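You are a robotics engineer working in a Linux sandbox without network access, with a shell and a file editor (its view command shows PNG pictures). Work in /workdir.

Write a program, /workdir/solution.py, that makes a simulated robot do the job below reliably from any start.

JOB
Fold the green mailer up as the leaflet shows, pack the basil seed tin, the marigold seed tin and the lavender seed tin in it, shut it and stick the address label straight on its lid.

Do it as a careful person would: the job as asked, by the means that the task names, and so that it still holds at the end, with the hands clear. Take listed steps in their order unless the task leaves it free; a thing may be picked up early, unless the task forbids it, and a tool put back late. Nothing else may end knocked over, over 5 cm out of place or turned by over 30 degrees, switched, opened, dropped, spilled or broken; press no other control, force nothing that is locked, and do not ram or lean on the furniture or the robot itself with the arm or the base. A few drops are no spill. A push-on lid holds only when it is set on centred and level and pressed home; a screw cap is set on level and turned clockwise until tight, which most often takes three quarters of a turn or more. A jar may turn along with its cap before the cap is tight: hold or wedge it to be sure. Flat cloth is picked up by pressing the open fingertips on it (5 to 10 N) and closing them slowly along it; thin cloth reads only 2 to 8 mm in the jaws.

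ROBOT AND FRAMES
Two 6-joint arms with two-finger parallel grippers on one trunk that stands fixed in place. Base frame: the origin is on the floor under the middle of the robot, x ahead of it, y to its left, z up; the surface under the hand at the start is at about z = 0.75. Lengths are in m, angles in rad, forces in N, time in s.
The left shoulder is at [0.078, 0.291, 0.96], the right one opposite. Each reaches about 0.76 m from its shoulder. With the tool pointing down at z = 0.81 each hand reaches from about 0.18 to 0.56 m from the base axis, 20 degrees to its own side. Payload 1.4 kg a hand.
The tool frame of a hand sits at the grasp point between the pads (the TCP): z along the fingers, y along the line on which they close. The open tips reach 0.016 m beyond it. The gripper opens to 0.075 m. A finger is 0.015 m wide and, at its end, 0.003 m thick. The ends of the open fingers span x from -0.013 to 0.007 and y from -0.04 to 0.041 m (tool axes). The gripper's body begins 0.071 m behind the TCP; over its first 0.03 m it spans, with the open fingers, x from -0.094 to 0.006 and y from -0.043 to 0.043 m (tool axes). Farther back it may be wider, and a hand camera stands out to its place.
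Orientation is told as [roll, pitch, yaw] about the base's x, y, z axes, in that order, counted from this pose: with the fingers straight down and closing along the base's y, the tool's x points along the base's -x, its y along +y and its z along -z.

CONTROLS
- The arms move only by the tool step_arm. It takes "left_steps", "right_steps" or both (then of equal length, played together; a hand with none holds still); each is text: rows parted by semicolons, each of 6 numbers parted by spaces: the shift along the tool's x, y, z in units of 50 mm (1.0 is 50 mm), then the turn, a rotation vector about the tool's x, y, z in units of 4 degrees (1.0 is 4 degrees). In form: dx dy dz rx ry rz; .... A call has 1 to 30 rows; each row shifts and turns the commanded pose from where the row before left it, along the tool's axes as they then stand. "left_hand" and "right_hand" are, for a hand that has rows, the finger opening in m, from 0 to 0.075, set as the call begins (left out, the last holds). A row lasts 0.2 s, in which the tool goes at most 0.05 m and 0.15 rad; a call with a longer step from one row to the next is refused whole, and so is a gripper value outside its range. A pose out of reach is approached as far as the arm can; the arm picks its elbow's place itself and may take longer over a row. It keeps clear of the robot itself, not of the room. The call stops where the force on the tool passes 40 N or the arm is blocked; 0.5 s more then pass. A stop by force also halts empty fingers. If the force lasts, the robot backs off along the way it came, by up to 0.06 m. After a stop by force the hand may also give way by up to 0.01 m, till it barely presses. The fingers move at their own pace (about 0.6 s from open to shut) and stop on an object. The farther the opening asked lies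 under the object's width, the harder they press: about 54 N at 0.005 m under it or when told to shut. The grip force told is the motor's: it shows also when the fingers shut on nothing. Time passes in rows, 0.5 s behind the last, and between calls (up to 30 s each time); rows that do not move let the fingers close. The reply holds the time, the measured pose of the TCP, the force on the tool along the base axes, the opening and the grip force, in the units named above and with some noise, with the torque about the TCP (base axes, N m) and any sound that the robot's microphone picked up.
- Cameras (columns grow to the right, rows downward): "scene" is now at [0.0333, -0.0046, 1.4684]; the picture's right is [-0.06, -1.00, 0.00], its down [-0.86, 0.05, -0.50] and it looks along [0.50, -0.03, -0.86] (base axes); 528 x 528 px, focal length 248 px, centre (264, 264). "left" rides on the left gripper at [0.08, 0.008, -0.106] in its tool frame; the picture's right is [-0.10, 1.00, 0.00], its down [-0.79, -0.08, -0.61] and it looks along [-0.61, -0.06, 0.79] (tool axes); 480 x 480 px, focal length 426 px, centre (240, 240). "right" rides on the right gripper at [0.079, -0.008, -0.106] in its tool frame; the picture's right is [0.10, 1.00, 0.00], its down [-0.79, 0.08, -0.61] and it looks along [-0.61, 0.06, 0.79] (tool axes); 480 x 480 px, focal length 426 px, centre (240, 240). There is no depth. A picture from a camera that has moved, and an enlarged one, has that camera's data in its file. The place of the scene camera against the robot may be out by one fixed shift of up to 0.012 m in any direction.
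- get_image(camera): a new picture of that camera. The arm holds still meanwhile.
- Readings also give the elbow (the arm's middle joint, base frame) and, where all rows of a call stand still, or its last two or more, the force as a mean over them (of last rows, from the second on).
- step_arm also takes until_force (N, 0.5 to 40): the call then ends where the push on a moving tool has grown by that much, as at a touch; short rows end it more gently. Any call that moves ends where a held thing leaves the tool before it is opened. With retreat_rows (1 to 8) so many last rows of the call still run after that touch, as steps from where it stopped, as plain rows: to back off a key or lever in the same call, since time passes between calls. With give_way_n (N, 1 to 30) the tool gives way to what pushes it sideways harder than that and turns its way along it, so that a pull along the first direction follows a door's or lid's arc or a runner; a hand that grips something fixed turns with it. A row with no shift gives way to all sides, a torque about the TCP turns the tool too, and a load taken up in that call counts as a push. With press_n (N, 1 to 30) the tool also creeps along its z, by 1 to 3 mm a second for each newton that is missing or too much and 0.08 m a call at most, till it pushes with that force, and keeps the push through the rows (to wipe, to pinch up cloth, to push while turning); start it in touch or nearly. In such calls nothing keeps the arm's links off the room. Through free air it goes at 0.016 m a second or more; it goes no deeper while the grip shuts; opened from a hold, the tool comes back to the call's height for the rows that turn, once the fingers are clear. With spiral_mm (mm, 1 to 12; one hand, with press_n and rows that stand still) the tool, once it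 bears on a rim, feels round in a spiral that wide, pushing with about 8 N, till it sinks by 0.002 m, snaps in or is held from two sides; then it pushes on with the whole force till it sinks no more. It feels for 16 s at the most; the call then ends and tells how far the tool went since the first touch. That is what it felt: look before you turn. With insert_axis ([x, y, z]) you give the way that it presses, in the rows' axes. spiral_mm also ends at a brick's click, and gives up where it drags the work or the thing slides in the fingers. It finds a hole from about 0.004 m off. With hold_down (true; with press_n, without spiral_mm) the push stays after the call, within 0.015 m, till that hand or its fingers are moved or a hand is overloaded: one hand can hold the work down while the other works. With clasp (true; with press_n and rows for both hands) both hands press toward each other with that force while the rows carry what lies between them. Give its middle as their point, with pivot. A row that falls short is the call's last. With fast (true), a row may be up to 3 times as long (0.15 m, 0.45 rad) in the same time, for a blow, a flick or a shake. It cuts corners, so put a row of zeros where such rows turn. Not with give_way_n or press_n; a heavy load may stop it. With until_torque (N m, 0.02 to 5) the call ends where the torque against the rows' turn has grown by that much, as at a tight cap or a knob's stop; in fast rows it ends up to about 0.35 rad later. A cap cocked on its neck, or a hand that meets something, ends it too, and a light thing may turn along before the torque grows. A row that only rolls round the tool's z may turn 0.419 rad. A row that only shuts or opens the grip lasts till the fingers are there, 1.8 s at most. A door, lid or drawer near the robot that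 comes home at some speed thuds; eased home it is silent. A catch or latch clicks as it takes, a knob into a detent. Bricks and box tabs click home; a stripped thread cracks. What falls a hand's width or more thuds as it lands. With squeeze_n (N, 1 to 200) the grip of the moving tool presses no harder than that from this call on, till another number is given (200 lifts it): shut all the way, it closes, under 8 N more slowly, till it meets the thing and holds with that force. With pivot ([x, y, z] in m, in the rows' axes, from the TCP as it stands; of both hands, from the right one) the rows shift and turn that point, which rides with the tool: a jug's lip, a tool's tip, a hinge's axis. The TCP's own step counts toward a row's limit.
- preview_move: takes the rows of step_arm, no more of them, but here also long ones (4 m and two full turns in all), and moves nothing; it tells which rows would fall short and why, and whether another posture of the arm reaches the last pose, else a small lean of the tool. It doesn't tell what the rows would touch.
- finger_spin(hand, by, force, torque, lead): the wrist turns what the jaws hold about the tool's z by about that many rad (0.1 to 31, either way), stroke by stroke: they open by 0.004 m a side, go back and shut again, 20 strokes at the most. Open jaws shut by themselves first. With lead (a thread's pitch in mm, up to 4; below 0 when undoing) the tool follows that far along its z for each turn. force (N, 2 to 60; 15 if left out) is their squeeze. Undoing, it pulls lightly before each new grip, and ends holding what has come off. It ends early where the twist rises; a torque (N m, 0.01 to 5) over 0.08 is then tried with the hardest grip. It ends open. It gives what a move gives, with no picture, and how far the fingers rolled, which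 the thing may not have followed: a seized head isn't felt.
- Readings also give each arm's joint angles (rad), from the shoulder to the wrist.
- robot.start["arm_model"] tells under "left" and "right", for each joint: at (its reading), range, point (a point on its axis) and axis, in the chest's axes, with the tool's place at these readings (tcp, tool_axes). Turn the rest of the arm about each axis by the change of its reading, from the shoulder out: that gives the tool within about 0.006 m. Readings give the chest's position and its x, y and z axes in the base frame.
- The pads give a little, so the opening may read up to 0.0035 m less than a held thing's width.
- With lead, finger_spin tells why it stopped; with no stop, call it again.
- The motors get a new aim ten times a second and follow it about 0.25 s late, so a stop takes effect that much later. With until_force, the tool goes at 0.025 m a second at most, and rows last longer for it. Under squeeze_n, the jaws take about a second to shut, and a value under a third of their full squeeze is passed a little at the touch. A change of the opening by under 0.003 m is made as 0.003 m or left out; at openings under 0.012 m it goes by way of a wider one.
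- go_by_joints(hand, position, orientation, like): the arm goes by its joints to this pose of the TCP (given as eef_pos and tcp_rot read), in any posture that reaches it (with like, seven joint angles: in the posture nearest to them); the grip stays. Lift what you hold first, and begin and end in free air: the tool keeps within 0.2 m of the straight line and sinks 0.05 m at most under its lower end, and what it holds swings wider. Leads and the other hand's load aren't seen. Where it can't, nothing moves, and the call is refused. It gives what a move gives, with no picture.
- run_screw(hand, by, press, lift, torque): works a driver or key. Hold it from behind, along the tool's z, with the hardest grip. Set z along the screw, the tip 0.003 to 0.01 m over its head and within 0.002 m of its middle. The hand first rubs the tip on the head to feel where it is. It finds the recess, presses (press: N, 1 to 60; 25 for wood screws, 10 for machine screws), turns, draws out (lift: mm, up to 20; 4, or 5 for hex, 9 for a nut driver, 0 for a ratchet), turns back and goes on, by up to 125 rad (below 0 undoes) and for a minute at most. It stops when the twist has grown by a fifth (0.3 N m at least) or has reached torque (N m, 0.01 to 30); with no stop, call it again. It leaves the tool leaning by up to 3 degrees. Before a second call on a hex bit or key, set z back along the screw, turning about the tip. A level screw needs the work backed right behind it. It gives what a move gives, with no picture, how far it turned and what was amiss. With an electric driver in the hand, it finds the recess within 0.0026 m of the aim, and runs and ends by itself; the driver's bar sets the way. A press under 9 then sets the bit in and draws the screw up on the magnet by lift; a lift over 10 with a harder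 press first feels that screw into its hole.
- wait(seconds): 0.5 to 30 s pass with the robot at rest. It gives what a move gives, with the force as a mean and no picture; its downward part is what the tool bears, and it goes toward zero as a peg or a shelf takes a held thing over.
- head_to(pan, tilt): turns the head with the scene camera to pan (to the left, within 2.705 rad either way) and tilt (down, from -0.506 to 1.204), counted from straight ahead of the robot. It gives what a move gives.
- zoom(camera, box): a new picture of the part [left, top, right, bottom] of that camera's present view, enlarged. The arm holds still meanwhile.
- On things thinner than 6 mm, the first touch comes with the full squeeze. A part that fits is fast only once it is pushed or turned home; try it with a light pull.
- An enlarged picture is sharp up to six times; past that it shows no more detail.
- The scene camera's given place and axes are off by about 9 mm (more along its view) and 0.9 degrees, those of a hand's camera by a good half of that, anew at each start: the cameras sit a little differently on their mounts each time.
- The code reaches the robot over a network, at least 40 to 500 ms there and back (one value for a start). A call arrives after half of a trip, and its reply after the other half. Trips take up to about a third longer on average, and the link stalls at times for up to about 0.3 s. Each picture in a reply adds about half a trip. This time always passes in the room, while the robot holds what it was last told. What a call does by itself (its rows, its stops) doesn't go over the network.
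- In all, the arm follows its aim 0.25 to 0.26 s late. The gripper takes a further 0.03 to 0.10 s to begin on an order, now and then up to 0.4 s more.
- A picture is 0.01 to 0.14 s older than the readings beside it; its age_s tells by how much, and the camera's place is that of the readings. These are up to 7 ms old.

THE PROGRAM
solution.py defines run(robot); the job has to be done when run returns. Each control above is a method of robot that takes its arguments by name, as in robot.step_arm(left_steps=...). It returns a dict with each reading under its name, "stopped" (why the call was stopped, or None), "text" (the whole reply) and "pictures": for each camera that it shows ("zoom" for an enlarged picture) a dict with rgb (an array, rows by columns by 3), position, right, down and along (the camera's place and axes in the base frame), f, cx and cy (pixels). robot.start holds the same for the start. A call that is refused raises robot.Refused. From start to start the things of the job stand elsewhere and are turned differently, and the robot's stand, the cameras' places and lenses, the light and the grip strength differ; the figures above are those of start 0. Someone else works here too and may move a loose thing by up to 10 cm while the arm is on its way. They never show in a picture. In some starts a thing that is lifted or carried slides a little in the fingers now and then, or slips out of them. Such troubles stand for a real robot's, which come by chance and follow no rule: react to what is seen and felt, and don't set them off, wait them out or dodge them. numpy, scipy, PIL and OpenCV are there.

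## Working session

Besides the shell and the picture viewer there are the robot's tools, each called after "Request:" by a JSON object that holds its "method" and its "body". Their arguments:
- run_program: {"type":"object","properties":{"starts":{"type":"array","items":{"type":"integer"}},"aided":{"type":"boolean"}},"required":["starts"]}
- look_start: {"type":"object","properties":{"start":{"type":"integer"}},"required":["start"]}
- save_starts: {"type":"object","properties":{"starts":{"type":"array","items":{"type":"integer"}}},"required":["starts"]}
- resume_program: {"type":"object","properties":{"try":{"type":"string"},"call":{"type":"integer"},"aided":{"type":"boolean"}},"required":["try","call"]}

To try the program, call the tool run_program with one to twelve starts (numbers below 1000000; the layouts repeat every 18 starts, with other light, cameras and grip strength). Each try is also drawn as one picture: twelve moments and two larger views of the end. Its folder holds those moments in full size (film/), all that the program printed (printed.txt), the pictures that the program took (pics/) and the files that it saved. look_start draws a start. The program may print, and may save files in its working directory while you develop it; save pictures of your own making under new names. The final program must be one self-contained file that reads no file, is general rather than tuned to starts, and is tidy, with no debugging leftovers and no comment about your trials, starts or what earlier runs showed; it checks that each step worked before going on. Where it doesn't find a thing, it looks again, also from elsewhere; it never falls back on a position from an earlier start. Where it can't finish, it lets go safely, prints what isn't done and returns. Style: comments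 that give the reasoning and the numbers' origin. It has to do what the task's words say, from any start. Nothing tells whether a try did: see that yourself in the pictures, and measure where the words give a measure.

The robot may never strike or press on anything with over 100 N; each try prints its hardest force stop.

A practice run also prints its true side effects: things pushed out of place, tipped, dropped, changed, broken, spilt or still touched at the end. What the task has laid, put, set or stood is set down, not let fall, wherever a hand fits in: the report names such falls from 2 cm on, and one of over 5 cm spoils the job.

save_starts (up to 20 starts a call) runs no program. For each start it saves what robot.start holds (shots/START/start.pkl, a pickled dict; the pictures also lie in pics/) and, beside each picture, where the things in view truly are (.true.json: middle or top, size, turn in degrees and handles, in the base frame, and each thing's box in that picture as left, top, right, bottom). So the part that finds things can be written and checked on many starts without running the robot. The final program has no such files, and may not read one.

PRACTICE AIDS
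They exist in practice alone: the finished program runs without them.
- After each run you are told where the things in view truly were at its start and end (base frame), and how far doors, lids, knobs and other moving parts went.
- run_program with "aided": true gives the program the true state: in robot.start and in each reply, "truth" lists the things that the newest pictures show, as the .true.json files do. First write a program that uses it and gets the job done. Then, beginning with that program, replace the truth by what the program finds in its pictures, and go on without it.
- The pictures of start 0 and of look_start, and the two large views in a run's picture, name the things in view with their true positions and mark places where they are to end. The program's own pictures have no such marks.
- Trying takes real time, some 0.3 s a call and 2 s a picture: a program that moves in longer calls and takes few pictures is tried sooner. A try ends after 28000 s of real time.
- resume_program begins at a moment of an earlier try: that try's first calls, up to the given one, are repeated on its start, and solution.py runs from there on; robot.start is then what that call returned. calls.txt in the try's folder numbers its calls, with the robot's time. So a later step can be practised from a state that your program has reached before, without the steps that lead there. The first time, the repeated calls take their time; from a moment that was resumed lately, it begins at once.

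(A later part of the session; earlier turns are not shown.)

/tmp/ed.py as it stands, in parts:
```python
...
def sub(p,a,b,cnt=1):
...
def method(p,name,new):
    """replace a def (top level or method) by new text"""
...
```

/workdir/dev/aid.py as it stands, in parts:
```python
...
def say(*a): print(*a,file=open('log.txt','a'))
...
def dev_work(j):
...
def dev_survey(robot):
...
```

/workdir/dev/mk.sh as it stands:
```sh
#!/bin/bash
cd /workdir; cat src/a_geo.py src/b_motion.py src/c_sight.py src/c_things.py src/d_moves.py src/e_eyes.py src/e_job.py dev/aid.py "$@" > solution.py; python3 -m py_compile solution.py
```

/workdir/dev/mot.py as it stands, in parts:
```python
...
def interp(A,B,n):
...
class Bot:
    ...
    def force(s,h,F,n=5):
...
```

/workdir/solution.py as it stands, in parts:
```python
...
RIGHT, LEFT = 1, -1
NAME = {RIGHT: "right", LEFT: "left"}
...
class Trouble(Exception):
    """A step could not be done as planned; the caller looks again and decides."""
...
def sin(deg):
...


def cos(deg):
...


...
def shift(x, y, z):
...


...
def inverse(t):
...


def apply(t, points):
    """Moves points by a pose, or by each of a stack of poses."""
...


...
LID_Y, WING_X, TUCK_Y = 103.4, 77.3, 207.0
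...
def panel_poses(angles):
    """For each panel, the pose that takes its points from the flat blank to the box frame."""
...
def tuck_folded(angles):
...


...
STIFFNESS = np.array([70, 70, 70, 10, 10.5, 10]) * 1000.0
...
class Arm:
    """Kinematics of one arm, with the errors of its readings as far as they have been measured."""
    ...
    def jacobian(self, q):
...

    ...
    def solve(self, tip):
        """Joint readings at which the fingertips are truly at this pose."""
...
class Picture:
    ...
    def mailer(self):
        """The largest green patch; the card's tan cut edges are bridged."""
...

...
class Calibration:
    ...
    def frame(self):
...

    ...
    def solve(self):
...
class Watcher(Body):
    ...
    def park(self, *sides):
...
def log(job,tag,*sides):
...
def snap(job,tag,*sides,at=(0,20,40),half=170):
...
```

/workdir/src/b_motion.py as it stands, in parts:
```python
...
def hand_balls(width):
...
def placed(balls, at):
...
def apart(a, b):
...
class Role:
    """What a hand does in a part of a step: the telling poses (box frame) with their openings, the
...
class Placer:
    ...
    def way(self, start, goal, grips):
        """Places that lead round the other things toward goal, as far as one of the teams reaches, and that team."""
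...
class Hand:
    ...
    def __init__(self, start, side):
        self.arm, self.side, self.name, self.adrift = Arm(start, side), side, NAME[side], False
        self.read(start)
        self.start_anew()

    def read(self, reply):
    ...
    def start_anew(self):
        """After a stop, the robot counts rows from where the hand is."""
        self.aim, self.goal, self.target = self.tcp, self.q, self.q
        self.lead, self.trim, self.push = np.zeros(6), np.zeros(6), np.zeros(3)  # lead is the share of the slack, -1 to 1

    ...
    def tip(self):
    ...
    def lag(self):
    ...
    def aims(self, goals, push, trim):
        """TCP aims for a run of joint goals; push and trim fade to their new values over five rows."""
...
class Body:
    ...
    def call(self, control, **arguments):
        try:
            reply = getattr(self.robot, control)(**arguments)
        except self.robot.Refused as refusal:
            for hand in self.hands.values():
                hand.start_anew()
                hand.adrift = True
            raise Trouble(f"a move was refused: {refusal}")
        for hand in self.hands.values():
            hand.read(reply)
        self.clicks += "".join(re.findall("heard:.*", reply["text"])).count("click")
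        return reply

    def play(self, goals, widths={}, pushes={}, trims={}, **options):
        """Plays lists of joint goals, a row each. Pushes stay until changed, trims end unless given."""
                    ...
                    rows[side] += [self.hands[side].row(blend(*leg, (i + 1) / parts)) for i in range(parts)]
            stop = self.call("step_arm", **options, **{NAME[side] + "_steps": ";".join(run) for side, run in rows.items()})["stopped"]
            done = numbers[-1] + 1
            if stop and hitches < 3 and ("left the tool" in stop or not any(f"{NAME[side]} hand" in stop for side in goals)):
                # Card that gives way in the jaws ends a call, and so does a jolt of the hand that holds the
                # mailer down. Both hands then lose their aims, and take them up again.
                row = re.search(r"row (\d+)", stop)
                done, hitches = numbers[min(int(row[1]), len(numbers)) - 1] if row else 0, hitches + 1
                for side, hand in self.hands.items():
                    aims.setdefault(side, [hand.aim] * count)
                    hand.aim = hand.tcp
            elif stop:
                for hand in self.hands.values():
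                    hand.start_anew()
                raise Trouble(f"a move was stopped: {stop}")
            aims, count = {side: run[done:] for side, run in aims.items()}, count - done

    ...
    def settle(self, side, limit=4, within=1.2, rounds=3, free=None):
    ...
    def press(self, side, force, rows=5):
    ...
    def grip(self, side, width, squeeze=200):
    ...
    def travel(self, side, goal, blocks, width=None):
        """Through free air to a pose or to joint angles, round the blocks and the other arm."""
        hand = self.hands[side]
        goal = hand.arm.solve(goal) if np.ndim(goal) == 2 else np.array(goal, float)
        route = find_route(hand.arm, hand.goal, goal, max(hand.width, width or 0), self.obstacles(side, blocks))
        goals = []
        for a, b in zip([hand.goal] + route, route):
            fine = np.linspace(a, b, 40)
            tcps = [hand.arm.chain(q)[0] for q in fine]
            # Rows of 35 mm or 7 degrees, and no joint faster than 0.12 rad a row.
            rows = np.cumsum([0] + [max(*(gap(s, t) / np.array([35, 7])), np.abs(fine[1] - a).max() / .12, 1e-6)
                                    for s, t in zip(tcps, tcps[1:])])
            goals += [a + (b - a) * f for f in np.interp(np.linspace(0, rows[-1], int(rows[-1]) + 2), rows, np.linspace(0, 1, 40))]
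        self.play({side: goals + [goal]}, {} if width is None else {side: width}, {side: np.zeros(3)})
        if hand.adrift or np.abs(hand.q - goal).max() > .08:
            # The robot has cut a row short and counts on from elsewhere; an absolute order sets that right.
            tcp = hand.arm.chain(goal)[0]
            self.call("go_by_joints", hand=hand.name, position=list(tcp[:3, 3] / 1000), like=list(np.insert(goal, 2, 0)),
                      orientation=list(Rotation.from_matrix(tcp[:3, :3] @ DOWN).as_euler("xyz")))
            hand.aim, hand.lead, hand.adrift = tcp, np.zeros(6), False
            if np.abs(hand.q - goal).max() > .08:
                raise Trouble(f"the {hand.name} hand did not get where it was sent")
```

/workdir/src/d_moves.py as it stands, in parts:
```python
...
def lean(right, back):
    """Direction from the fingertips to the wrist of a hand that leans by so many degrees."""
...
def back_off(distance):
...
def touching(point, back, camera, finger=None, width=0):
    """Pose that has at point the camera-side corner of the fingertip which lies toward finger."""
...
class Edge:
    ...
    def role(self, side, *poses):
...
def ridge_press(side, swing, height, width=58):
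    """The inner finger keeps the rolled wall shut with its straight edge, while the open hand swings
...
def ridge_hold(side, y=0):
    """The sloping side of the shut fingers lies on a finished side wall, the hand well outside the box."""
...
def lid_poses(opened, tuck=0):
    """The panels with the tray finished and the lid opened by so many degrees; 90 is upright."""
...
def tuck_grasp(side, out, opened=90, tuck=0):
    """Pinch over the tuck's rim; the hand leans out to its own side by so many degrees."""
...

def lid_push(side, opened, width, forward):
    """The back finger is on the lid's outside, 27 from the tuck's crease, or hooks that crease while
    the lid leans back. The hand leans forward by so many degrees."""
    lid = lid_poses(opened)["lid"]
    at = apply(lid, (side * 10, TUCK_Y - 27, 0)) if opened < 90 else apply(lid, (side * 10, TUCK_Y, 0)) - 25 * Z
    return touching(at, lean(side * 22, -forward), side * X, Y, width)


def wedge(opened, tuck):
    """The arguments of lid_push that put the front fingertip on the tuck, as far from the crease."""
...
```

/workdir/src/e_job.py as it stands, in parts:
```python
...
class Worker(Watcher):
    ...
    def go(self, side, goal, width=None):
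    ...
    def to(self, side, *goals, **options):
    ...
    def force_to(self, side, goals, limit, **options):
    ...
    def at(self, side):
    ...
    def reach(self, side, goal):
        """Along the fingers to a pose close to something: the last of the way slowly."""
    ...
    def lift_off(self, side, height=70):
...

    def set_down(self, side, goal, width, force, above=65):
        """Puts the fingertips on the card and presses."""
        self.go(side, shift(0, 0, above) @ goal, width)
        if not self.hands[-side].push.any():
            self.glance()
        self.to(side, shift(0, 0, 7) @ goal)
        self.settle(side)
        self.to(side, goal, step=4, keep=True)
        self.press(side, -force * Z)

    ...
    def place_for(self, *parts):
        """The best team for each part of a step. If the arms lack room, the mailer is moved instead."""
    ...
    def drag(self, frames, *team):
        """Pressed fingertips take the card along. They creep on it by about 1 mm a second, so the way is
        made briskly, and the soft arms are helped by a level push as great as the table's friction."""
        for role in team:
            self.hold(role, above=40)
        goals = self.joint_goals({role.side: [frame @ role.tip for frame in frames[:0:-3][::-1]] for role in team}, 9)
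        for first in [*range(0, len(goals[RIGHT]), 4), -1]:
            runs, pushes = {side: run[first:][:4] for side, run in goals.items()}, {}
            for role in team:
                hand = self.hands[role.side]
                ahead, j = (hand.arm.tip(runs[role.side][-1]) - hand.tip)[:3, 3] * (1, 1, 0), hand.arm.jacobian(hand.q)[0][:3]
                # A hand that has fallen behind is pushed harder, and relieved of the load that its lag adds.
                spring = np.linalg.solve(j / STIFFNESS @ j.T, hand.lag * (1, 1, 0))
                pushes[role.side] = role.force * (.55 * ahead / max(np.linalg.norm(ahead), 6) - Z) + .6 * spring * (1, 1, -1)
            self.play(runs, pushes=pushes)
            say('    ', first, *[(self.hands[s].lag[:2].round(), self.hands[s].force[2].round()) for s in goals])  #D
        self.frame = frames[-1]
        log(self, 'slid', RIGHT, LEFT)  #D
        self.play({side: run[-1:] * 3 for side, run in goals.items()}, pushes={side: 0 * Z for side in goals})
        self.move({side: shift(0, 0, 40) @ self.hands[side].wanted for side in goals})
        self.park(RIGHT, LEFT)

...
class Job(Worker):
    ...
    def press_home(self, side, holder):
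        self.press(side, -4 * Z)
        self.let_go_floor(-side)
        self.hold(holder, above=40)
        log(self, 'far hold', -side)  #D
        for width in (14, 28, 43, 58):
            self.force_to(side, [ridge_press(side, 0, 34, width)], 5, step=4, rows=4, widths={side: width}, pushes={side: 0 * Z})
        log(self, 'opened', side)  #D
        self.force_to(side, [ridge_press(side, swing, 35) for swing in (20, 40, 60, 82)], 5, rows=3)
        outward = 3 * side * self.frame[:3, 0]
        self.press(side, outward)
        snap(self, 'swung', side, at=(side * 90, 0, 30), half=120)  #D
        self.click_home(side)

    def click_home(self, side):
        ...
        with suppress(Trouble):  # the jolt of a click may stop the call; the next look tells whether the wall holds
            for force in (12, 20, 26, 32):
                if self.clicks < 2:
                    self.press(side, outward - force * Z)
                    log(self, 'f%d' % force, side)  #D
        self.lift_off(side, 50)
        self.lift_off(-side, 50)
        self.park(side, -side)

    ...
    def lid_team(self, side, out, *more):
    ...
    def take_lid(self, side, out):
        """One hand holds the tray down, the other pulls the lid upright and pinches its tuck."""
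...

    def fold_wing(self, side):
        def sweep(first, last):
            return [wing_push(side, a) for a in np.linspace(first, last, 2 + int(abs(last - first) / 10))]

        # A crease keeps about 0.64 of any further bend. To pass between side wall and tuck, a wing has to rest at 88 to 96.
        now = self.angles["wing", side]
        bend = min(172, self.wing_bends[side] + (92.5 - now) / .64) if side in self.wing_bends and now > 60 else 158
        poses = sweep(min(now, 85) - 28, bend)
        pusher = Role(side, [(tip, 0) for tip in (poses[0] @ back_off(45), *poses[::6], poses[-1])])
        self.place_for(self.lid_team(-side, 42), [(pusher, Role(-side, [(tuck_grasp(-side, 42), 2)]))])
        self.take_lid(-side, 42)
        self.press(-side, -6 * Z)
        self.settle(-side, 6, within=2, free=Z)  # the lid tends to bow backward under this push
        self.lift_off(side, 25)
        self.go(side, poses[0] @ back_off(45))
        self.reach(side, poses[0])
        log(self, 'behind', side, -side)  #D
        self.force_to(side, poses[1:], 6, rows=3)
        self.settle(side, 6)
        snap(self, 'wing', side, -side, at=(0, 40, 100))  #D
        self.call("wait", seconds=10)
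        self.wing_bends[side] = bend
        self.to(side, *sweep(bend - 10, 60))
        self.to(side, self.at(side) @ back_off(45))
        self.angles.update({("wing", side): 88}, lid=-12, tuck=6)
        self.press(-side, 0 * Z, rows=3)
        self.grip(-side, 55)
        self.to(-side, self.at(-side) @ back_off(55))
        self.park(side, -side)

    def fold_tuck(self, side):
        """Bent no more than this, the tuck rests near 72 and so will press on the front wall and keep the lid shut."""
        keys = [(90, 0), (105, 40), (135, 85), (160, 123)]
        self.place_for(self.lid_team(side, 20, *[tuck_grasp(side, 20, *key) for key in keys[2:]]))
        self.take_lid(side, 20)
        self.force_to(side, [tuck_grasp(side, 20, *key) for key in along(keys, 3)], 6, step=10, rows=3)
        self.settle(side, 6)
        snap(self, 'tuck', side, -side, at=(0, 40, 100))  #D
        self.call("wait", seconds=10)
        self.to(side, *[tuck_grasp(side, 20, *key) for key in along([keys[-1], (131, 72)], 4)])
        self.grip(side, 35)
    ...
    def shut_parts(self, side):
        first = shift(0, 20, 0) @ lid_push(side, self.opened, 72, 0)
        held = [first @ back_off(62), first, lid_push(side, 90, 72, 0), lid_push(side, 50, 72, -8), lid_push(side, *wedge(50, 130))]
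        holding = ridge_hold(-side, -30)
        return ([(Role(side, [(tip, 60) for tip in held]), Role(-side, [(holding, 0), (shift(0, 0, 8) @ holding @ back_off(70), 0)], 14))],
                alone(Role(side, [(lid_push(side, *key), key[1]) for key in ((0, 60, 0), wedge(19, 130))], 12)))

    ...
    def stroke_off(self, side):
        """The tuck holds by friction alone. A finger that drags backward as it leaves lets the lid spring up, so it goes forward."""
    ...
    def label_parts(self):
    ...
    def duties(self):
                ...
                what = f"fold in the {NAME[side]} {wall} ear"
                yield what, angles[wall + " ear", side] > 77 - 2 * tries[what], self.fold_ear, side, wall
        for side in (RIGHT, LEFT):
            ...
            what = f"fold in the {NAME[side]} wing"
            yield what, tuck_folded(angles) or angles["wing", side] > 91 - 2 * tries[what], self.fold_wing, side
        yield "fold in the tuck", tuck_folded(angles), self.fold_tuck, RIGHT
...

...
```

```bash
cd /workdir && cp -r src src_ctx8 && cat > /tmp/e1.py <<'E'
exec(open('/workdir/dev/ed.py').read())
B,J,D='src/b_motion.py','src/e_job.py','src/d_moves.py'
import inspect; print(inspect.signature(sub))
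E
python3 /tmp/e1.py; cat dev/ed.py; cat dev/res.sh; cat dev/z1.py; sed -n '/^def rolled/,/^def box_frame/p' src/a_geo.py | head -40
```

```text
(p, a, b, cnt=1)
import re
def sub(p,a,b,cnt=1):
    s=open('/workdir/src/'+p).read(); assert s.count(a)>=1,('missing',a[:60]); assert cnt==0 or s.count(a)==cnt,('count',s.count(a),a[:60]); open('/workdir/src/'+p,'w').write(s.replace(a,b))
def method(p,name,new):
    """replace a def (top level or method) by new text"""
    s=open('/workdir/src/'+p).read(); m=re.search(r'^( *)(def|class) %s\b.*?(?=^\n*\1(?:def |class |@)|^\n*[^\s]|\Z)'%name,s,re.S|re.M) if 0 else None
    L=s.split('\n'); i=[k for k,l in enumerate(L) if re.match(r' *(def|class) %s\b'%name,l)]; assert len(i)==1,(name,i); i=i[0]
    ind=len(L[i])-len(L[i].lstrip()); j=i+1
    while j<len(L) and (not L[j].strip() or len(L[j])-len(L[j].lstrip())>ind): j+=1
    while not L[j-1].strip(): j-=1
    new=new.strip('\n')
    if not new:
        while j<len(L) and not L[j].strip(): j+=1
    open('/workdir/src/'+p,'w').write('\n'.join(L[:i]+(new.split('\n') if new else [])+L[j:]))
#!/bin/bash
# res.sh nsteps run/sN ... : build a solution that resumes at the saved step nearest in time and does so many steps
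cd /workdir; n=$1; shift; python3 - "$n" "$@" > /tmp/res.py <<'P'
import sys,re
C={}
for p in sys.argv[2:]:
    run,s=p.split('/'); m=re.search(r'SAVED %s call (\d+) t=(\d+)'%s,open('/workdir/runs/%s/log.txt'%run).read()); C[int(m[2])]=p; print(run,'call',m[1],'t',m[2],file=sys.stderr)
print('''class Enough(Exception): pass
_begin=begin
def begin(job,what):
    job.left-=what!=job.was; job.was=what
    if job.left<0: raise Enough
    _begin(job,what)
def run(robot):
    C=%r; p=C[min(C,key=lambda t:abs(t-robot.start['t']))]; j=load(robot,p); j.left=%s; j.was=None; j.nb-=1; j.moves=0; say('resumed',p)
    try: dev_work(j)
    except Enough: pass
'''%(C,sys.argv[1]))
P
dev/mk.sh /tmp/res.py $EXTRA
def run(robot):
    dev_work(dev_survey(robot))
def rolled(angles, side):
    return angles["outer", side] > 85


def tuck_folded(angles):
    return angles["tuck"] > 52


def lid_down(angles):
    return angles["lid"] > 60


# ---------------------------------------------------------------- the arms

TIP = shift(0, 0, 16)  # the fingertips end 16 beyond the TCP
DOWN = np.diag([-1.0, 1, -1])
JOINTS = [0, 1, 3, 4, 5, 6]  # the third of the seven readings is a dummy
# From readings of small free moves and of pressing on the table: a joint stays put until its aim leads by
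# its slack (rad, and more for each N m that it bears), and it gives way by 1 / STIFFNESS (rad per N mm).
SLACK, SLACK_BY_LOAD = np.array([[6, 3.8, 3, 10, 10.7, 12.5], [2, 2, 2, 6.5, 14, 14]]) / 1000
STIFFNESS = np.array([70, 70, 70, 10, 10.5, 10]) * 1000.0
LEVER = np.array([450, 450, 400, 250, 200, 100])  # about how far a rad of each joint moves the hand
# How an arm differs from its readings, from fits to hand pictures. The rows: the joints' zeros (mrad), their
# sag (mrad per N m), and the places of the hand's camera and of the whole arm (mm and mrad).
USUAL_ERRORS = np.array([[0, 0, 5, 0, 0, 0], [0, .8, .8, 8.5, 4, 0], [0, 0, 0, 0, 0, 0], [5, 0, -3, 0, -18, 0]])
ERROR_SPREADS = np.array([[10, 10, 12, 50, 30, 60], [.1, .7, 1.5, 3, 5, .1], [4, 4, 7, 5, 5, 5], [14, 5, 3, 6, 3, .1]])
PLAY = np.array([1.5, 1.2, .3, 0, 1.3, 1.5]) / 1000  # rad by which a joint trails its motor


def tcp_pose(reply, name):
    return pose(Rotation.from_euler("xyz", reply[name + "_tcp_rot"]).as_matrix() @ DOWN, np.array(reply[name + "_eef_pos"]) * 1000)


def camera_pose(data):
    axes = Rotation.from_matrix(np.c_[data["right"], data["down"], data["along"]]).as_matrix()
    return pose(axes, np.array(data["position"]) * 1000)


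class Arm:
    """Kinematics of one arm, with the errors of its readings as far as they have been measured."""
```

```bash
cd /workdir && cat src/e_eyes.py
```

```text
# ---------------------------------------------------------------- keeping track

WORKPLACE = np.array([420, -60, TABLE_Z])  # the middle of what the two arms reach
ALL_OVER = [WORKPLACE + (0, y, 0) for y in (0, 330, -280)]


class Watcher(Body):
    """Knows the room. frame and angles are the mailer as it was last seen, or as a step should have left it."""

    def __init__(self, robot):
        super().__init__(robot)
        self.arms = {side: hand.arm for side, hand in self.hands.items()}
        self.frame, self.angles, self.seen_angles = None, dict.fromkeys(PANELS, 0), dict.fromkeys(PANELS, 0)
        self.calibration, self.packed, self.peeled, self.on_lid, self.sighted = None, set(), False, None, {}
        # Until the table has been seen, the hands keep above anything that may stand on it.
        self.table, self.things = block((700, 0, TABLE_Z + 30), (1000, 3000, 200)), {}

    def blocks(self):
        mailer = [] if self.frame is None else mailer_blocks(self.frame, self.angles)
        return [self.table, *ROBOT, *self.things.values(), *mailer]

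    def park(self, *sides):
        for side in sides:
            hand = self.hands[side]
            if np.abs(hand.goal - PARKED).max() > .01:
                try:
                    self.travel(side, PARKED, self.blocks())
                except Trouble:
                    # The mailer may not be as it was expected; from higher up it matters less.
                    with suppress(Trouble):
                        self.move({side: shift(0, 0, 60) @ hand.tip})
                    self.travel(side, PARKED, [self.table, *ROBOT, *self.things.values()])

    def zoom(self, point, half):
        """An enlarged scene picture that spans half to either side of a point."""
        lens, seen = self.robot.start["pictures"]["scene"], apply(inverse(self.calibration.scene), point)
        size = len(lens["rgb"])
        radius = int(np.clip(half * lens["f"] / seen[2], size / 12, size / 2))
        u, v = np.clip(seen[:2] / seen[2] * lens["f"] + (lens["cx"], lens["cy"]), radius, size - radius).astype(int).tolist()
        data = self.robot.zoom(camera="scene", box=[u - radius, v - radius, u + radius, v + radius])["pictures"]["zoom"]
        self.last = data  #D
        return Picture(data, self.calibration.scene)

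    def overview(self):
        return self.zoom(WORKPLACE, 660)

    def hand_picture(self, side):
        """A picture of the hand's camera, and the joint readings that go with it."""
        arm, data = self.arms[side], self.robot.get_image(camera=NAME[side])["pictures"][NAME[side]]
        q = arm.refine(camera_pose(data) @ inverse(arm.lens) @ TIP, self.hands[side].q)
        q = q - PLAY * self.hands[side].lead
        self.last = data  #D
        return Picture(data, arm.camera(q)), q

    def views(self, half, points):
        """Pictures of the points with each point: the scene camera's and, if they don't serve, a hand's from above."""
        for point in points:
            yield self.zoom(point, half), point
        for point in points:
            side = LEFT if point[1] > 0 else RIGHT
            toward = unit([*(self.arms[side].foot - point[:2]), 0])
            try:
                # The point is then in the upper half of the picture, clear of the fingers.
                self.travel(side, hand_pose(point, Z + .3 * toward, toward) @ shift(44, 0, -184), self.blocks(), 75)
                picture, _ = self.hand_picture(side)
            except Trouble:
                continue
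            finally:
                self.park(side)
            yield picture, point

    def seek(self, what, find, half, points):
        for picture, point in self.views(half, points):
            found = find(picture, point)
            if found is not None:
                return found
        raise Trouble(f"the {what} is nowhere to be seen")

    def sight_blank(self):
        """Finds the flat blank with the scene camera, and tells whether it still lies where it lay."""
        for half in (290, 330, 260, 400):
            frame = find_mailer(self.overview(), {}, range(-180, 180, 6))
            picture = self.zoom(apply(frame, (0, 60, 0)), half)
            frame, _ = refine_mailer(picture, frame, {}, (20, 12, 6, 3))
            fit = fit_camera(picture, frame, 12)
            if fit:
                frame = box_frame(*place_of(self.calibration.scene @ inverse(fit[0])))
                if self.frame is not None and (gap(frame, self.frame) < np.array([4, 1])).all():
                    return True
                self.calibration.new_place(frame, *fit)
                self.frame = self.calibration.frame
                return False
        raise Trouble("the flat mailer is not in view")

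    def calibrate(self, side):
        """The readings put a hand up to 25 mm from where it is, so each arm views the blank from many sides."""
        for _ in range(3):
            known = len(self.calibration.views)
            for q in survey_views(self.arms[side], self.frame, self.obstacles(side, self.blocks()), 16):
                try:
                    self.travel(side, q, self.blocks())
                except Trouble:
                    continue
                self.call("wait", seconds=.5)
                picture, q = self.hand_picture(side)
                fit = fit_camera(picture, self.frame, 45 if len(self.calibration.views) < known + 3 else 20)
                callog(self, side, picture, q, fit)  #D
                if fit:
                    self.calibration.add(side, q, *fit)
                    self.frame = self.calibration.frame
            self.park(side)
            count = len(self.calibration.views)
            if not self.sight_blank():
                self.calibration.forget(known, count)
                self.frame = self.calibration.frame
            elif count - known >= 10:
                return
        raise Trouble(f"the {NAME[side]} arm could not be measured against the mailer")

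    def see_room(self):
        """The table's edge, and what the arms and the mailer have to keep away from."""
        picture = self.overview()
        self.edge, self.backdrop = find_table_edge(picture, self.frame), (blind_spots(picture, self.frame), picture.f, picture.centre)
        self.table = block((self.edge + 500, 0, TABLE_Z - 50), (1000, 3000, 100))
        self.things["leaflet"] = block((find_leaflet(picture, self.frame) + 70, 0, TABLE_Z + 150), (140, 1000, 400))
        self.note(self.seek("tray", lambda picture, _: find_tray(picture), 660, ALL_OVER), None)
        self.note(None, self.seek("label", lambda picture, point: find_label(picture, point, 650, TABLE_Z + FEEDER_TOP), 660, ALL_OVER))

    def note(self, tray, label):
        """New poses of the tray and of the label on its feeder; None for one that was not seen."""
        if tray is not None:
            self.tray, self.things["tray"] = tray, block(tray @ shift(0, 0, 20), (TRAY_SIDE + 6, TRAY_SIDE + 6, 42))
        if label is not None:
            self.label, self.things["feeder"] = label, block(label @ shift(24, 0, -FEEDER_TOP / 2), (145, 120, FEEDER_TOP))

    def survey(self):
        self.park(RIGHT, LEFT)
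        self.call("head_to", pan=-.08, tilt=1.05)  # toward the workplace
        self.calibration = Calibration(self.arms, camera_pose(self.robot.get_image(camera="scene")["pictures"]["scene"]))
        self.sight_blank()
        self.see_room()
        for side in (RIGHT, LEFT):
            self.calibrate(side)
        self.see_room()

    def look(self):
        """With the hands out of the way, sees where the things are and how far the mailer has got."""
        self.park(RIGHT, LEFT)
        picture = self.overview()
        self.note(find_tray(picture), None if self.peeled else find_label(picture, self.label[:3, 3], 170, TABLE_Z + FEEDER_TOP))
        pixels = np.argwhere(picture.mailer())[:, ::-1]
        middle = picture.cast((pixels.min(0) + pixels.max(0)) / 2, TABLE_Z)
        self.watched = middle, np.ptp(pixels, axis=0).max() / 2 / picture.scale(middle) + 45
        picture = self.zoom(*self.watched)
        self.was_green = cv2.dilate(picture.green.astype(np.uint8), disc(6 * picture.scale(middle))) > 0
        guesses = [self.angles] + [self.seen_angles] * (self.angles != self.seen_angles)
        before = self.frame, [dict(guess) for guess in guesses], picture.taken_over(*self.backdrop)  #D
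        tracker = Tracker(picture, picture.taken_over(*self.backdrop))
        self.frame, self.angles = tracker.track(self.frame, guesses)
        if lid_down(self.angles):
            state = nearly_shut(picture, self.frame, self.angles)
            say('nearly shut', state[1]["lid"], 'fault %.0f' % tracker.fault(*state), 'tracker', angs(self.angles))  #D
            if tracker.fault(*state) < 600:  # a tuck that has stayed outside makes it about 1800
                self.frame, self.angles = state
            self.on_lid = find_label(picture, apply(self.frame, LABEL_AT), 90, TABLE_Z + LABEL_AT[2])
        looklog(self, picture, *before)  #D
        self.seen_angles = dict(self.angles)
        if tuck_folded(self.angles) and self.angles["lid"] < 20:
            inside = find_tins(picture, self.frame[:3, 3], 75, 2)
            self.packed |= {name for name, foot in inside.items() if (np.abs(apply(inverse(self.frame), foot)[:2]) < (68, 42)).all()}

    def glance(self):
        """Someone may move the mailer while a hand is on its way. The arms hide some green, but add none."""
        picture = self.zoom(*self.watched)
        scale = picture.scale(self.watched[0])
        near = cv2.dilate(picture.silhouette(self.frame, self.angles).astype(np.uint8), disc(40 * scale)) > 0
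        area = tidy(picture.green & near & ~self.was_green, 0, 1.5 * scale).sum() / scale ** 2
        glancelog(self, area)  #D
        if area > 250:
            raise Trouble("the mailer has been moved")

    def confirm(self, what, point, seen):
        """The same for a thing that the scene camera had at point; seen holds what the hand's camera has found there.
        That camera may be dazzled, so a thing that is still at the same point on the next try is taken without it."""
        unmoved = np.linalg.norm(self.sighted.get(what, 0) - point) < 4
        self.sighted[what] = point
        say('confirm', what, [(other - point).round() for other in seen])  #D
        if not unmoved and not any(np.linalg.norm(other - point) < 11 for other in seen):
            raise Trouble(f"the {what} is not seen where it was")
```

```bash
cd /workdir && cat > /tmp/e1.py <<'E'
exec(open('/workdir/dev/ed.py').read())
B,J,D='b_motion.py','e_job.py','d_moves.py'
# aims after stops
sub(B,'''                for side, hand in self.hands.items():
                    aims.setdefault(side, [hand.aim] * count)
                    hand.aim = hand.tcp
''','''                for side, hand in self.hands.items():
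                    aims.setdefault(side, [hand.aim] * count)
                    hand.aim, hand.adrift = hand.tcp, True
''')
sub(B,'''        self.arm, self.side, self.name, self.adrift = Arm(start, side), side, NAME[side], False
        self.read(start)
        self.start_anew()
''','''        self.arm, self.side, self.name, self.adrift = Arm(start, side), side, NAME[side], False
        self.read(start)
        self.start_anew()
''')
sub(B,'''        """After a stop, the robot counts rows from where the hand is."""
        self.aim, self.goal, self.target = self.tcp, self.q, self.q
''','''        """After a stop, the robot counts rows from where the hand was, which may be 15 mm from where it has come to rest."""
        self.aim, self.goal, self.target, self.adrift = self.tcp, self.q, self.q, True
''')
sub(B,'''                hand.start_anew()
                hand.adrift = True
''','''                hand.start_anew()
''')
sub(B,"# The robot has cut a row short and counts on from elsewhere; an absolute order sets that right.","# After a stop or a row cut short, the robot counts on from elsewhere; an absolute order sets that right.")
# drag
sub(J,'''                ahead, j = (hand.arm.tip(runs[role.side][-1]) - hand.tip)[:3, 3] * (1, 1, 0), hand.arm.jacobian(hand.q)[0][:3]
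                # A hand that has fallen behind is pushed harder, and relieved of the load that its lag adds.
                spring = np.linalg.solve(j / STIFFNESS @ j.T, hand.lag * (1, 1, 0))
                pushes[role.side] = role.force * (.55 * ahead / max(np.linalg.norm(ahead), 6) - Z) + .6 * spring * (1, 1, -1)
''','''                ahead = (hand.arm.tip(runs[role.side][-1]) - hand.tip)[:3, 3] * (1, 1, 0)
                # A hand that has fallen behind is pushed harder, and relieved of the load that its lag adds.
                help_ = np.clip([*hand.lag[:2] / 8, (hand.force[2] - role.force) / 2], -3, 3)
                pushes[role.side] = role.force * (.55 * ahead / max(np.linalg.norm(ahead), 6) - Z) + help_
'''.replace('help_','extra'))
# side wall
sub(J,'''        for width in (14, 28, 43, 58):
            self.force_to(side, [ridge_press(side, 0, 34, width)], 5, step=4, rows=4, widths={side: width}, pushes={side: 0 * Z})
        log(self, 'opened', side)  #D
        self.force_to(side, [ridge_press(side, swing, 35) for swing in (20, 40, 60, 82)], 5, rows=3)
        outward = 3 * side * self.frame[:3, 0]
        self.press(side, outward)
        snap(self, 'swung', side, at=(side * 90, 0, 30), half=120)  #D
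        self.click_home(side)
''','''        # The inner finger stays low for as long as it can: higher up, the wall's spring would lift it.
        outward = 3 * side * self.frame[:3, 0]
        for width in (14, 28, 43, 58):
            self.force_to(side, [ridge_press(side, 0, 27, width)], 4, step=4, rows=4, widths={side: width}, pushes={side: outward * 2 / 3})
        log(self, 'opened', side)  #D
        self.force_to(side, [ridge_press(side, *key) for key in ((20, 28), (40, 30), (60, 33), (82, 35))], 4, rows=3)
        self.press(side, outward)
        snap(self, 'swung', side, at=(side * 90, 0, 30), half=120)  #D
        self.click_home(side)
''')
sub(J,'''            for force in (12, 20, 26, 32):
                if self.clicks < 2:
                    self.press(side, outward - force * Z)
                    log(self, 'f%d' % force, side)  #D
''','''            for force in (12, 20, 26, 32):
                self.press(side, outward - force * Z)
                log(self, 'f%d' % force, side)  #D
                # A hand that stays high stands on a wall that has sprung open, and would slip off it under more force.
                if self.clicks > 1 or self.hands[side].lag[2] < -1:
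                    break
''')
sub(J,'''yield what, angles[wall + " ear", side] > 77 - 2 * tries[what], self.fold_ear, side, wall''',
'''hidden = angles["outer", side] > 40
                yield what, hidden or angles[wall + " ear", side] > 77 - 2 * tries[what], self.fold_ear, side, wall''')
# wings
method(J,'fold_wing','''
    def fold_wing(self, side):
        def sweep(first, last):
            return np.linspace(first, last, 2 + int(abs(last - first) / 10))

        def on_wing(angles):
            # The held lid bows by up to 10 mm at its top, and 0.65 as much where the wing is pushed.
            bow = (inverse(self.frame) @ self.hands[-side].tip - tuck_grasp(-side, 42))[1, 3]
            return [shift(0, .65 * bow, 0) @ push(side, angle) for angle in angles]

        # A crease keeps about 0.64 of any further bend. To pass between side wall and tuck, a wing has to rest at 86 to 97.
        now = self.angles["wing", side]
        if now > 92:
            push, first, bend, last = wing_pull, now + 25, 92 - .7 * (now - 92), now + 20
        else:
            push, first, bend, last = wing_push, min(now, 85) - 28, 157, 60
            if side in self.wing_bends and now > 60:
                bend = min(172, self.wing_bends[side] + (92 - now) / .64)
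        poses = [push(side, angle) for angle in sweep(first, bend)]
        pusher = Role(side, [(tip, 0) for tip in (poses[0] @ back_off(45), *poses[::6], poses[-1])])
        self.place_for(self.lid_team(-side, 42), [(pusher, Role(-side, [(tuck_grasp(-side, 42), 2)]))])
        self.take_lid(-side, 42)
        # The push holds the mailer on the table. Through a lid that leaned forward, it would tip the mailer.
        self.to(-side, tuck_grasp(-side, 42, 93), pushes={-side: -4 * Z})
        self.lift_off(side, 25)
        self.go(side, on_wing([first])[0] @ back_off(45))
        self.reach(side, *on_wing([first]))
        log(self, 'behind', side, -side)  #D
        for angles in (*np.array_split(sweep(first, bend)[1:], 3), [bend]):
            self.force_to(side, on_wing(angles), 6, rows=3)
        self.settle(side, 6)
        snap(self, 'wing %.0f' % bend, side, -side, at=(0, 40, 100))  #D
        self.call("wait", seconds=10)
        self.wing_bends[side] = bend
        self.to(side, *on_wing(sweep(bend, last)[1:]))
        self.to(side, self.at(side) @ back_off(45))
        self.angles.update({("wing", side): 88}, lid=-12, tuck=6)
        self.press(-side, 0 * Z, rows=3)
        self.grip(-side, 55)
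        self.to(-side, self.at(-side) @ back_off(55))
        self.park(side, -side)
''')
sub(J,'''tuck_folded(angles) or angles["wing", side] > 91 - 2 * tries[what], self.fold_wing''','''tuck_folded(angles) or abs(angles["wing", side] - 92.5) < 3.5 + 1.5 * tries[what], self.fold_wing''')
sub(D,'''def lid_push(''','''def wing_pull(side, angle):
    """Shut fingers on its inside."""
    wing = panel_poses({"back": 90, ("wing", side): angle})["wing", side]
    return touching(apply(wing, (side * (WING_X + 32), LID_Y + 60, 2)), lean(side * 5, -50), side * X)


def lid_push(''')
# shut
sub(J,'''    def set_down(self, side, goal, width, force, above=65):
        """Puts the fingertips on the card and presses."""
        self.go(side, shift(0, 0, above) @ goal, width)''','''    def set_down(self, side, goal, width, force, above=65, back=0):
        """Puts the fingertips on the card and presses."""
        self.go(side, shift(0, 0, above) @ goal @ back_off(back), width)''')
sub(J,"lid_push(side, *wedge(50, 130))]\n        holding = ridge_hold(-side, -30)","lid_push(side, *wedge(50, 125))]\n        holding = ridge_hold(-side, -33)")
sub(J,"wedge(19, 130))], 12)))","wedge(19, 125))], 12)))")
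method(J,'lead_lid','') if 'def lead_lid' in open('/workdir/src/'+J).read() else 0
method(J,'shut','''
    def lead_lid(self, side, tip, width, **options):
        hand = self.hands[side]
        self.force_to(side, [tip], 4, step=5, rows=6, widths={side: width}, **options)
        log(self, 'w%.0f' % width, side)  #D
        if np.linalg.norm(hand.lag) > 14 or hand.lag[2] < -8 or hand.width > width + 7:
            raise Trouble("the lid did not follow")

    def shut(self, side):
        """The jaws take the corner between lid and tuck, squeeze the tuck inward and lead it down behind the front wall."""
        def through(*keys, **options):
            for key in keys:
                self.lead_lid(side, lid_push(side, *key), key[1], **options)

        # The open mailer is the easier to move, so the place has to suit the label as well.
        self.place_for(*self.shut_parts(side), *self.label_parts())
        low = min(50, self.opened - 4)  # after a try that has missed, the lid rests lower
        self.set_down(-side, ridge_hold(-side, -33), 0, 14, above=8, back=60)
        poses = [lid_push(side, opened, 72, np.interp(opened, [34, 54, 75], [12, -8, 0])) for opened in np.linspace(self.opened, low + 4, 10)]
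        self.go(side, shift(0, 20, 0) @ poses[0] @ back_off(62), 72)
        self.to(side, shift(0, 20, 0) @ poses[0], *poses)
        self.grip(side, 72, squeeze=10)
        through((low + 3, 62, 40 - low), (low + 2, 52, 40 - low), wedge(low, 80))
        # Without a push toward the lid's crease, the corner slides out of the closing jaws. The tuck clears the front wall from 105 on.
        inward = self.frame[:3, :3] @ (0, cos(low), -sin(low))
        self.press(side, 2.5 * inward, rows=3)
        through(*[wedge(low, tuck) for tuck in (92, 104, 115, 125)], free=self.frame[:3, 0])
        # The other hand is in a wing's way. Any strain left in the arm would shift the mailer when that hand lets go.
        self.play({side: [self.hands[side].q] * 4}, pushes={side: inward})
        snap(self, 'wedge', side, -side, at=(0, 0, 70), half=130)  #D
        held = inverse(lid_poses(low)["lid"]) @ self.at(side)
        self.press(-side, 0 * Z, rows=3)
        self.to(-side, shift(0, 0, 8) @ self.at(-side), shift(0, 0, 8) @ self.at(-side) @ back_off(70))
        log(self, 'left', side)  #D
        for opened in np.arange(19, low, 8)[::-1]:
            self.lead_lid(side, lid_poses(opened)["lid"] @ held, wedge(low, 125)[1], free=self.frame[:3, 1])
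        snap(self, 'in', side, at=(0, 0, 70), half=130)  #D
        through(wedge(19, 106), (18, 42, 18), (15, 52, 6), (8, 60, 0), (0, 60, 0), pushes={side: 0 * Z})
        self.press(side, -12 * Z)
        log(self, 'pressed', side)  #D
        self.grip(side, 60)
        self.stroke_off(side)
        self.park(side, -side)
''')
E
python3 /tmp/e1.py && cat > /tmp/t.py <<'E'
import sys; sys.path.insert(0,'/workdir')
from solution import *
for low in (50,42,33,30):
    h=placed(hand_balls(0),ridge_hold(RIGHT,-33)); h2=placed(hand_balls(0),shift(0,0,8)@ridge_hold(RIGHT,-33)@back_off(60))
    print(low,[round(min(apart(placed(hand_balls(k[1]),lid_push(LEFT,*k)),x) for x in (h,h2))) for k in ((low+4,72,12),(low+3,62,40-low),wedge(low,80),wedge(low,125))])
for s in (1,-1):
  for a in (128,103,84):
    b=placed(hand_balls(0),wing_pull(s,a)); print(s,a,round(apart(b,placed(hand_balls(2),tuck_grasp(-s,42)))), wing_pull(s,a)[:3,3].round())
E
dev/mk.sh dev/z1.py && python3 /tmp/t.py; sed -n 1,200p dev/mock.py | cut -c1-220 | head -60
```

```text
50 [11, 34, 44, 25]
42 [12, 18, 26, 14]
33 [14, 13, 16, 13]
30 [13, 14, 16, 13]
1 128 46 [ 51.  29. 111.]
1 103 57 [ 63.  22. 111.]
1 84 62 [ 74.  21. 111.]
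-1 128 46 [-51.  29. 111.]
-1 103 57 [-63.  22. 111.]
-1 84 62 [-74.  21. 111.]
# smoke test of the whole job with ideal arms: python3 dev/mock.py <layouts>
exec(open('/workdir/dev/off.py').read())
import traceback
for f in 'aided log snap tinlog lablog keep shot'.split(): globals()[f]=lambda *a,**k:None
def begin(j,what):
    j.report(); j.doing=what
MAX_TRIES=1
find_tins=lambda p,foot,*a:dict.fromkeys(TIN_PLACES,foot)
find_label=lambda *a:None
REST={'back':dict(),}
class Mock(Job):
    def __init__(s,k):
        s.k=k; st=start_of('075_start%d'%(27,35,36,40)[k%4])
        class R: start=st; Refused=KeyError
        Job.__init__(s,R); H=s.hands; world(s,k); s.hands=H
        for sd,h in H.items(): h.arm=s.arms[sd]; h.q=PARKED.copy(); h.tcp=h.arm.chain(h.q)[0]; h.start_anew()
        s.table=block((s.edge+500,0,TABLE_Z-50),(1000,3000,100)); s.doing=None; s.worst=[]; s.rows=0; s.out=''; s.t0=time.time(); s.total=0
        s.tray=shift(*LAY[k]['tray'],750)
    def report(s):
        if s.doing:
            w=min(s.worst) if s.worst else (99,''); s.total+=s.rows*.2
            t=''.join(w[:2] for w in s.doing.split() if w not in('fold','the','in','up','over','on'))
            s.out+=' %s%s'%(t,'[%.0f %s]'%w if w[0]<8 else '')
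        s.worst=[]; s.rows=0
    def call(s,control,**a):
        for sd,h in s.hands.items():
            h.q=h.goal.copy(); h.tcp=h.arm.chain(h.q)[0]
            w=a.get(NAME[sd]+'_hand')
            if w is not None:
                sq=a.get('squeeze_n',200)
                h.width=h.width-5 if sq==12 else 41 if sq==25 else max(w*1000,1.5)
        s.clicks+=1; s.rows+=a.get('seconds',.5)*5
        return dict(stopped=None,text='')
    def play(s,goals,*a,**k):
        n=max(map(len,goals.values())); s.rows+=n
        for i in sorted({*range(0,n,3),n-1}):
            B={sd:arm_balls(h.arm,goals[sd][min(i,len(goals[sd])-1)] if sd in goals else h.goal,min(h.width,k.get('widths',a[0] if a else {}).get(sd,99))) for sd,h in s.hands.items()}
            for sd in goals:
                m=np.vstack(B[sd][:2]); c=NAME[sd][0]
                for nm,b in [('robot',ROBOT)]+[(nm,[b]) for nm,b in s.things.items()]:
                    if not(nm=='tray' and 'pack' in s.doing or nm=='feeder' and 'label' in s.doing): s.worst.append((Obstacles(b).distance(m[:,:3],m[:,3]),c+'-'+nm))
                s.worst+=[(apart(m,np.vstack(B[-sd]))+7,'arms'),(apart(B[sd][0],B[sd][2]),c+'-self')]
        for sd,run in goals.items():
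            d=np.abs(np.diff([s.hands[sd].goal]+run,axis=0)).max()
            if d>.3: s.worst.append((-d*100,'jump'))
        Job.play(s,goals,*a,**k)
    def look(s):
        a=s.angles; s.on_lid=1
        for sd in(1,-1): a['wing',sd]+=4*(a['wing',sd]==88)
        if a['front']>60 and not a['front ear',1]: a['front ear',1]=a['front ear',-1]=-10
        if a['back']>60 and not a['back ear',1]: a['back ear',1]=a['back ear',-1]=-15
    def hand_picture(s,side): return None,None
    def seek(s,*a): return None
    def zoom(s,*a): return None
    def confirm(s,*a): pass
    def glance(s): pass
    def overview(s): pass
    def find_tin(s,name): return s.tray[:3,3]+dict(basil=(40,40,24),marigold=(-40,40,24),lavender=(40,-40,24))[name]
    def drag(s,fr,*t): s.out+=' D%s'%place_of(fr[-1]).round().astype(int); Job.drag(s,fr,*t)
    def carry(s,fr,*t): s.out+=' C%s'%place_of(fr[-1]).round().astype(int); Job.carry(s,fr,*t)
```

```bash
cd /workdir && export OMP_NUM_THREADS=1 && (timeout 500 python3 dev/mock.py 4 17 > /tmp/m1.txt 2>&1 & timeout 500 python3 dev/mock.py 14 0 > /tmp/m2.txt 2>&1; wait); cat /tmp/m1.txt /tmp/m2.txt | cut -c1-600; grep -n 'SAVED\|=====' runs/085_start130/log.txt | sed -n '/wing/,$p' | cut -c1-60 | paste - - | head -14
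```

```text
4 1386s cpu 55s  D[362 -246 32] frwa frwa C[404 -72 -72] bawa bawa C[456 -160 -10] rifrea rifrea[1 r-feeder] ribaea C[344 -278 -10] lefrea lefrea C[330 -262 -6] lebaea lebaea C[404 -194 -6] crriinwa crriinwa rorisiwa C[348 -172 -28] crleinwa crleinwa rolesiwa C[335 -160 -18] lewi lewi C[353 -120 -8] riwi riwi tu pabati pamati palati C[419 -60 26] shli shli stla prlaflli
17 1392s cpu 44s  frwa C[475 -140 -102] bawa bawa C[484 -144 -10] rifrea rifrea C[415 -114 -10] ribaea ribaea C[400 -128 -8] lefrea lefrea C[400 -160 -2] lebaea lebaea C[428 -162 -2] crriinwa crriinwa rorisiwa C[405 -108 -6] crleinwa crleinwa rolesiwa[3 arms] C[414 -66 -6] lewi lewi C[423 -18 0] riwi riwi C[405 -92 -32] tu tu C[433 -44 -32] pabati pabati pamati palati C[438 -16 24] shli shli stla prlaflli
14 1400s cpu 59s  D[358 -134 40] frwa frwa C[428 -34 -92] bawa bawa C[442 -102 -6] rifrea rifrea[2 r-feeder] C[442 -108 -10] ribaea ribaea C[344 -230 -10] lefrea lefrea C[330 -230 -8] lebaea lebaea C[395 -146 -8] crriinwa crriinwa rorisiwa C[391 -134 -20] crleinwa crleinwa rolesiwa C[358 -146 -14] lewi lewi C[353 -104 -10] riwi riwi tu pabati pamati palati C[419 -12 22] shli shli stla prlaflli
0 1339s cpu 48s  frwa C[460 62 -76] bawa bawa C[502 42 -38] rifrea rifrea ribaea C[423 -128 -30] lefrea lefrea C[372 -114 -10] lebaea lebaea C[413 -44 -10] crriinwa crriinwa rorisiwa crleinwa rolesiwa C[414 -44 -6] lewi lewi C[400 -38 -6] riwi riwi C[358 -38 -8] tu tu pabati pamati palati C[446 52 24] shli shli stla prlaflli
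297:===== fold in the left wing	298:SAVED s21 call 897 t=1841
306:===== fold in the left wing	307:SAVED s22 call 913 t=1872
319:===== fold in the right wing	320:SAVED s23 call 956 t=1963
328:===== fold in the right wing	329:SAVED s24 call 972 t=1996
341:===== fold in the right wing	342:SAVED s25 call 1021 t=2091
354:===== fold in the tuck	355:SAVED s26 call 1065 t=2180
366:===== pack the basil tin	367:SAVED s27 call 1103 t=2256
385:===== pack the marigold tin	386:SAVED s28 call 1127 t=2298
404:===== pack the lavender tin	405:SAVED s29 call 1152 t=2345
423:===== shut the lid	424:SAVED s30 call 1177 t=2388
433:===== shut the lid	434:SAVED s31 call 1193 t=2420
462:===== shut the lid	463:SAVED s32 call 1235 t=2499
488:===== shut the lid	489:SAVED s33 call 1263 t=2550
514:===== shut the lid	515:SAVED s34 call 1291 t=2600
```

```bash
cd /workdir && sed -n '/^def begin/,$p' dev/aid.py | cut -c1-250; cat > dev/z2.py <<'E'
_shut,_wedge,_wing=Job.shut,wedge,Job.fold_wing
def shut(self,side):
    global wedge
    if self.edge>300 and not self.tries['shut the lid']: wedge=lambda o,t:_wedge(o,min(t,80)); say('INJECT miss')
    try: _shut(self,side)
    finally: wedge=_wedge
def fold_wing(self,side):
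    global wing_push
    wp=wing_push
    if self.edge>300 and side==LEFT and not self.tries['fold in the left wing']: wing_push=lambda s,a:wp(s,a+18*max(0,a-100)/57); say('INJECT overfold')
    try: _wing(self,side)
    finally: wing_push=wp
Job.shut,Job.fold_wing=shut,fold_wing
def run(robot):
    dev_work(dev_survey(robot))
E
dev/mk.sh dev/z2.py
```

```text
def begin(job,what):
    job.doing=what; say('=====',what); job.nb=getattr(job,'nb',0)+1; save(job,'s%d'%job.nb)
def quick(robot,cls):
    """Start with the calibration of an earlier try of the same start."""
    import glob
    pickle.dump(robot.start,open('start.pkl','wb'))
    src=[p for p in sorted(glob.glob('/workdir/runs/*/cal.pkl')) if np.allclose(pickle.load(open(p[:-7]+'start.pkl','rb'))['left_eef_pos'],robot.start['left_eef_pos'],atol=2e-4) and np.allclose(pickle.load(open(p[:-7]+'start.pkl','rb'))['pictures']['
    old=undump(pickle.load(open(src,'rb'))[0],None); j=cls(Count(robot,0)); j.park(RIGHT,LEFT); j.call('head_to',pan=-.08,tilt=1.05)
    j.calibration=old.calibration; j.calibration.arms=j.arms; j.calibration.given=camera_pose(j.robot.get_image(camera='scene')['pictures']['scene']); j.calibration.use(np.r_[j.calibration.errors,j.calibration.places.ravel()])
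    j.frame,j.G=old.frame,old.G; j.see_room(); say('from',src); return j
FALLBACK=False; Exp=Job
def looklog(s,P,frame,guesses,blind):
    f,b=s.frame,s.angles; s.frame,s.angles=frame,guesses[0]; keep(s,'look',guesses=guesses,blind=np.packbits(blind),est=(f,dict(b))); s.frame,s.angles=f,b
    shot(s.last,'look'); say('seen',place_of(f).round(),angs(b)); log(s,'look')
    if not aided(s): return
    F,a=true_state(s.robot); F=gauge(s)@F; d=np.r_[apply(inverse(F),f[:3,3])[:2],place_of(f)[2]-place_of(F)[2]]
    err={k:b[k]-a[k] for k in open_hinges(a) if k[0]!='inner'}; err.update({('roll',sd):b['top',sd]+b['inner',sd]-a['top',sd]-a['inner',sd] for sd in(1,-1)})
    if 180-a['back']-a['lid']<30: err={k:v for k,v in err.items() if k=='lid'}
    w={k:v for k,v in err.items() if abs(v)>(2.5 if k[0]=='wing' and a[k]>50 else 4 if k in('front','back') else 7 if k=='lid' else 12)}
    if w or np.abs(d).max()>3: say('OFF',d.round(),' '.join('%s %.0f(%+.0f)'%(short(k),a.get(k,0),v) for k,v in w.items()))
    if FALLBACK and (np.abs(d).max()>7 or any(abs(v)>20 for k,v in err.items() if k in('front','back','lid'))): say('WRONG: truth used'); s.frame,s.angles=F,a
def dev_work(j):
    try: j.work()
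    except Trouble as e:
        print('GAVE UP',e); say('GAVE UP',e)
        with suppress(Trouble): j.give_up()
def dev_survey(robot):
    pickle.dump(robot.start,open('start.pkl','wb'))
    j=Job(Count(robot,0)); t=time.time(); j.survey()
    if aided(j):
        F,_=true_state(j.robot); j.G=j.frame@inverse(F)
        say('gauge',(place_of(j.frame)-place_of(F)).round(1),'edge',j.edge,'tray',(j.tray[:3,3]-truly(j,'seed tin tray')).round(),'label',(j.label[:3,3]-truly(j,'address label')).round(),'%.0fs'%(time.time()-t))
    save(j,'cal'); return j
```

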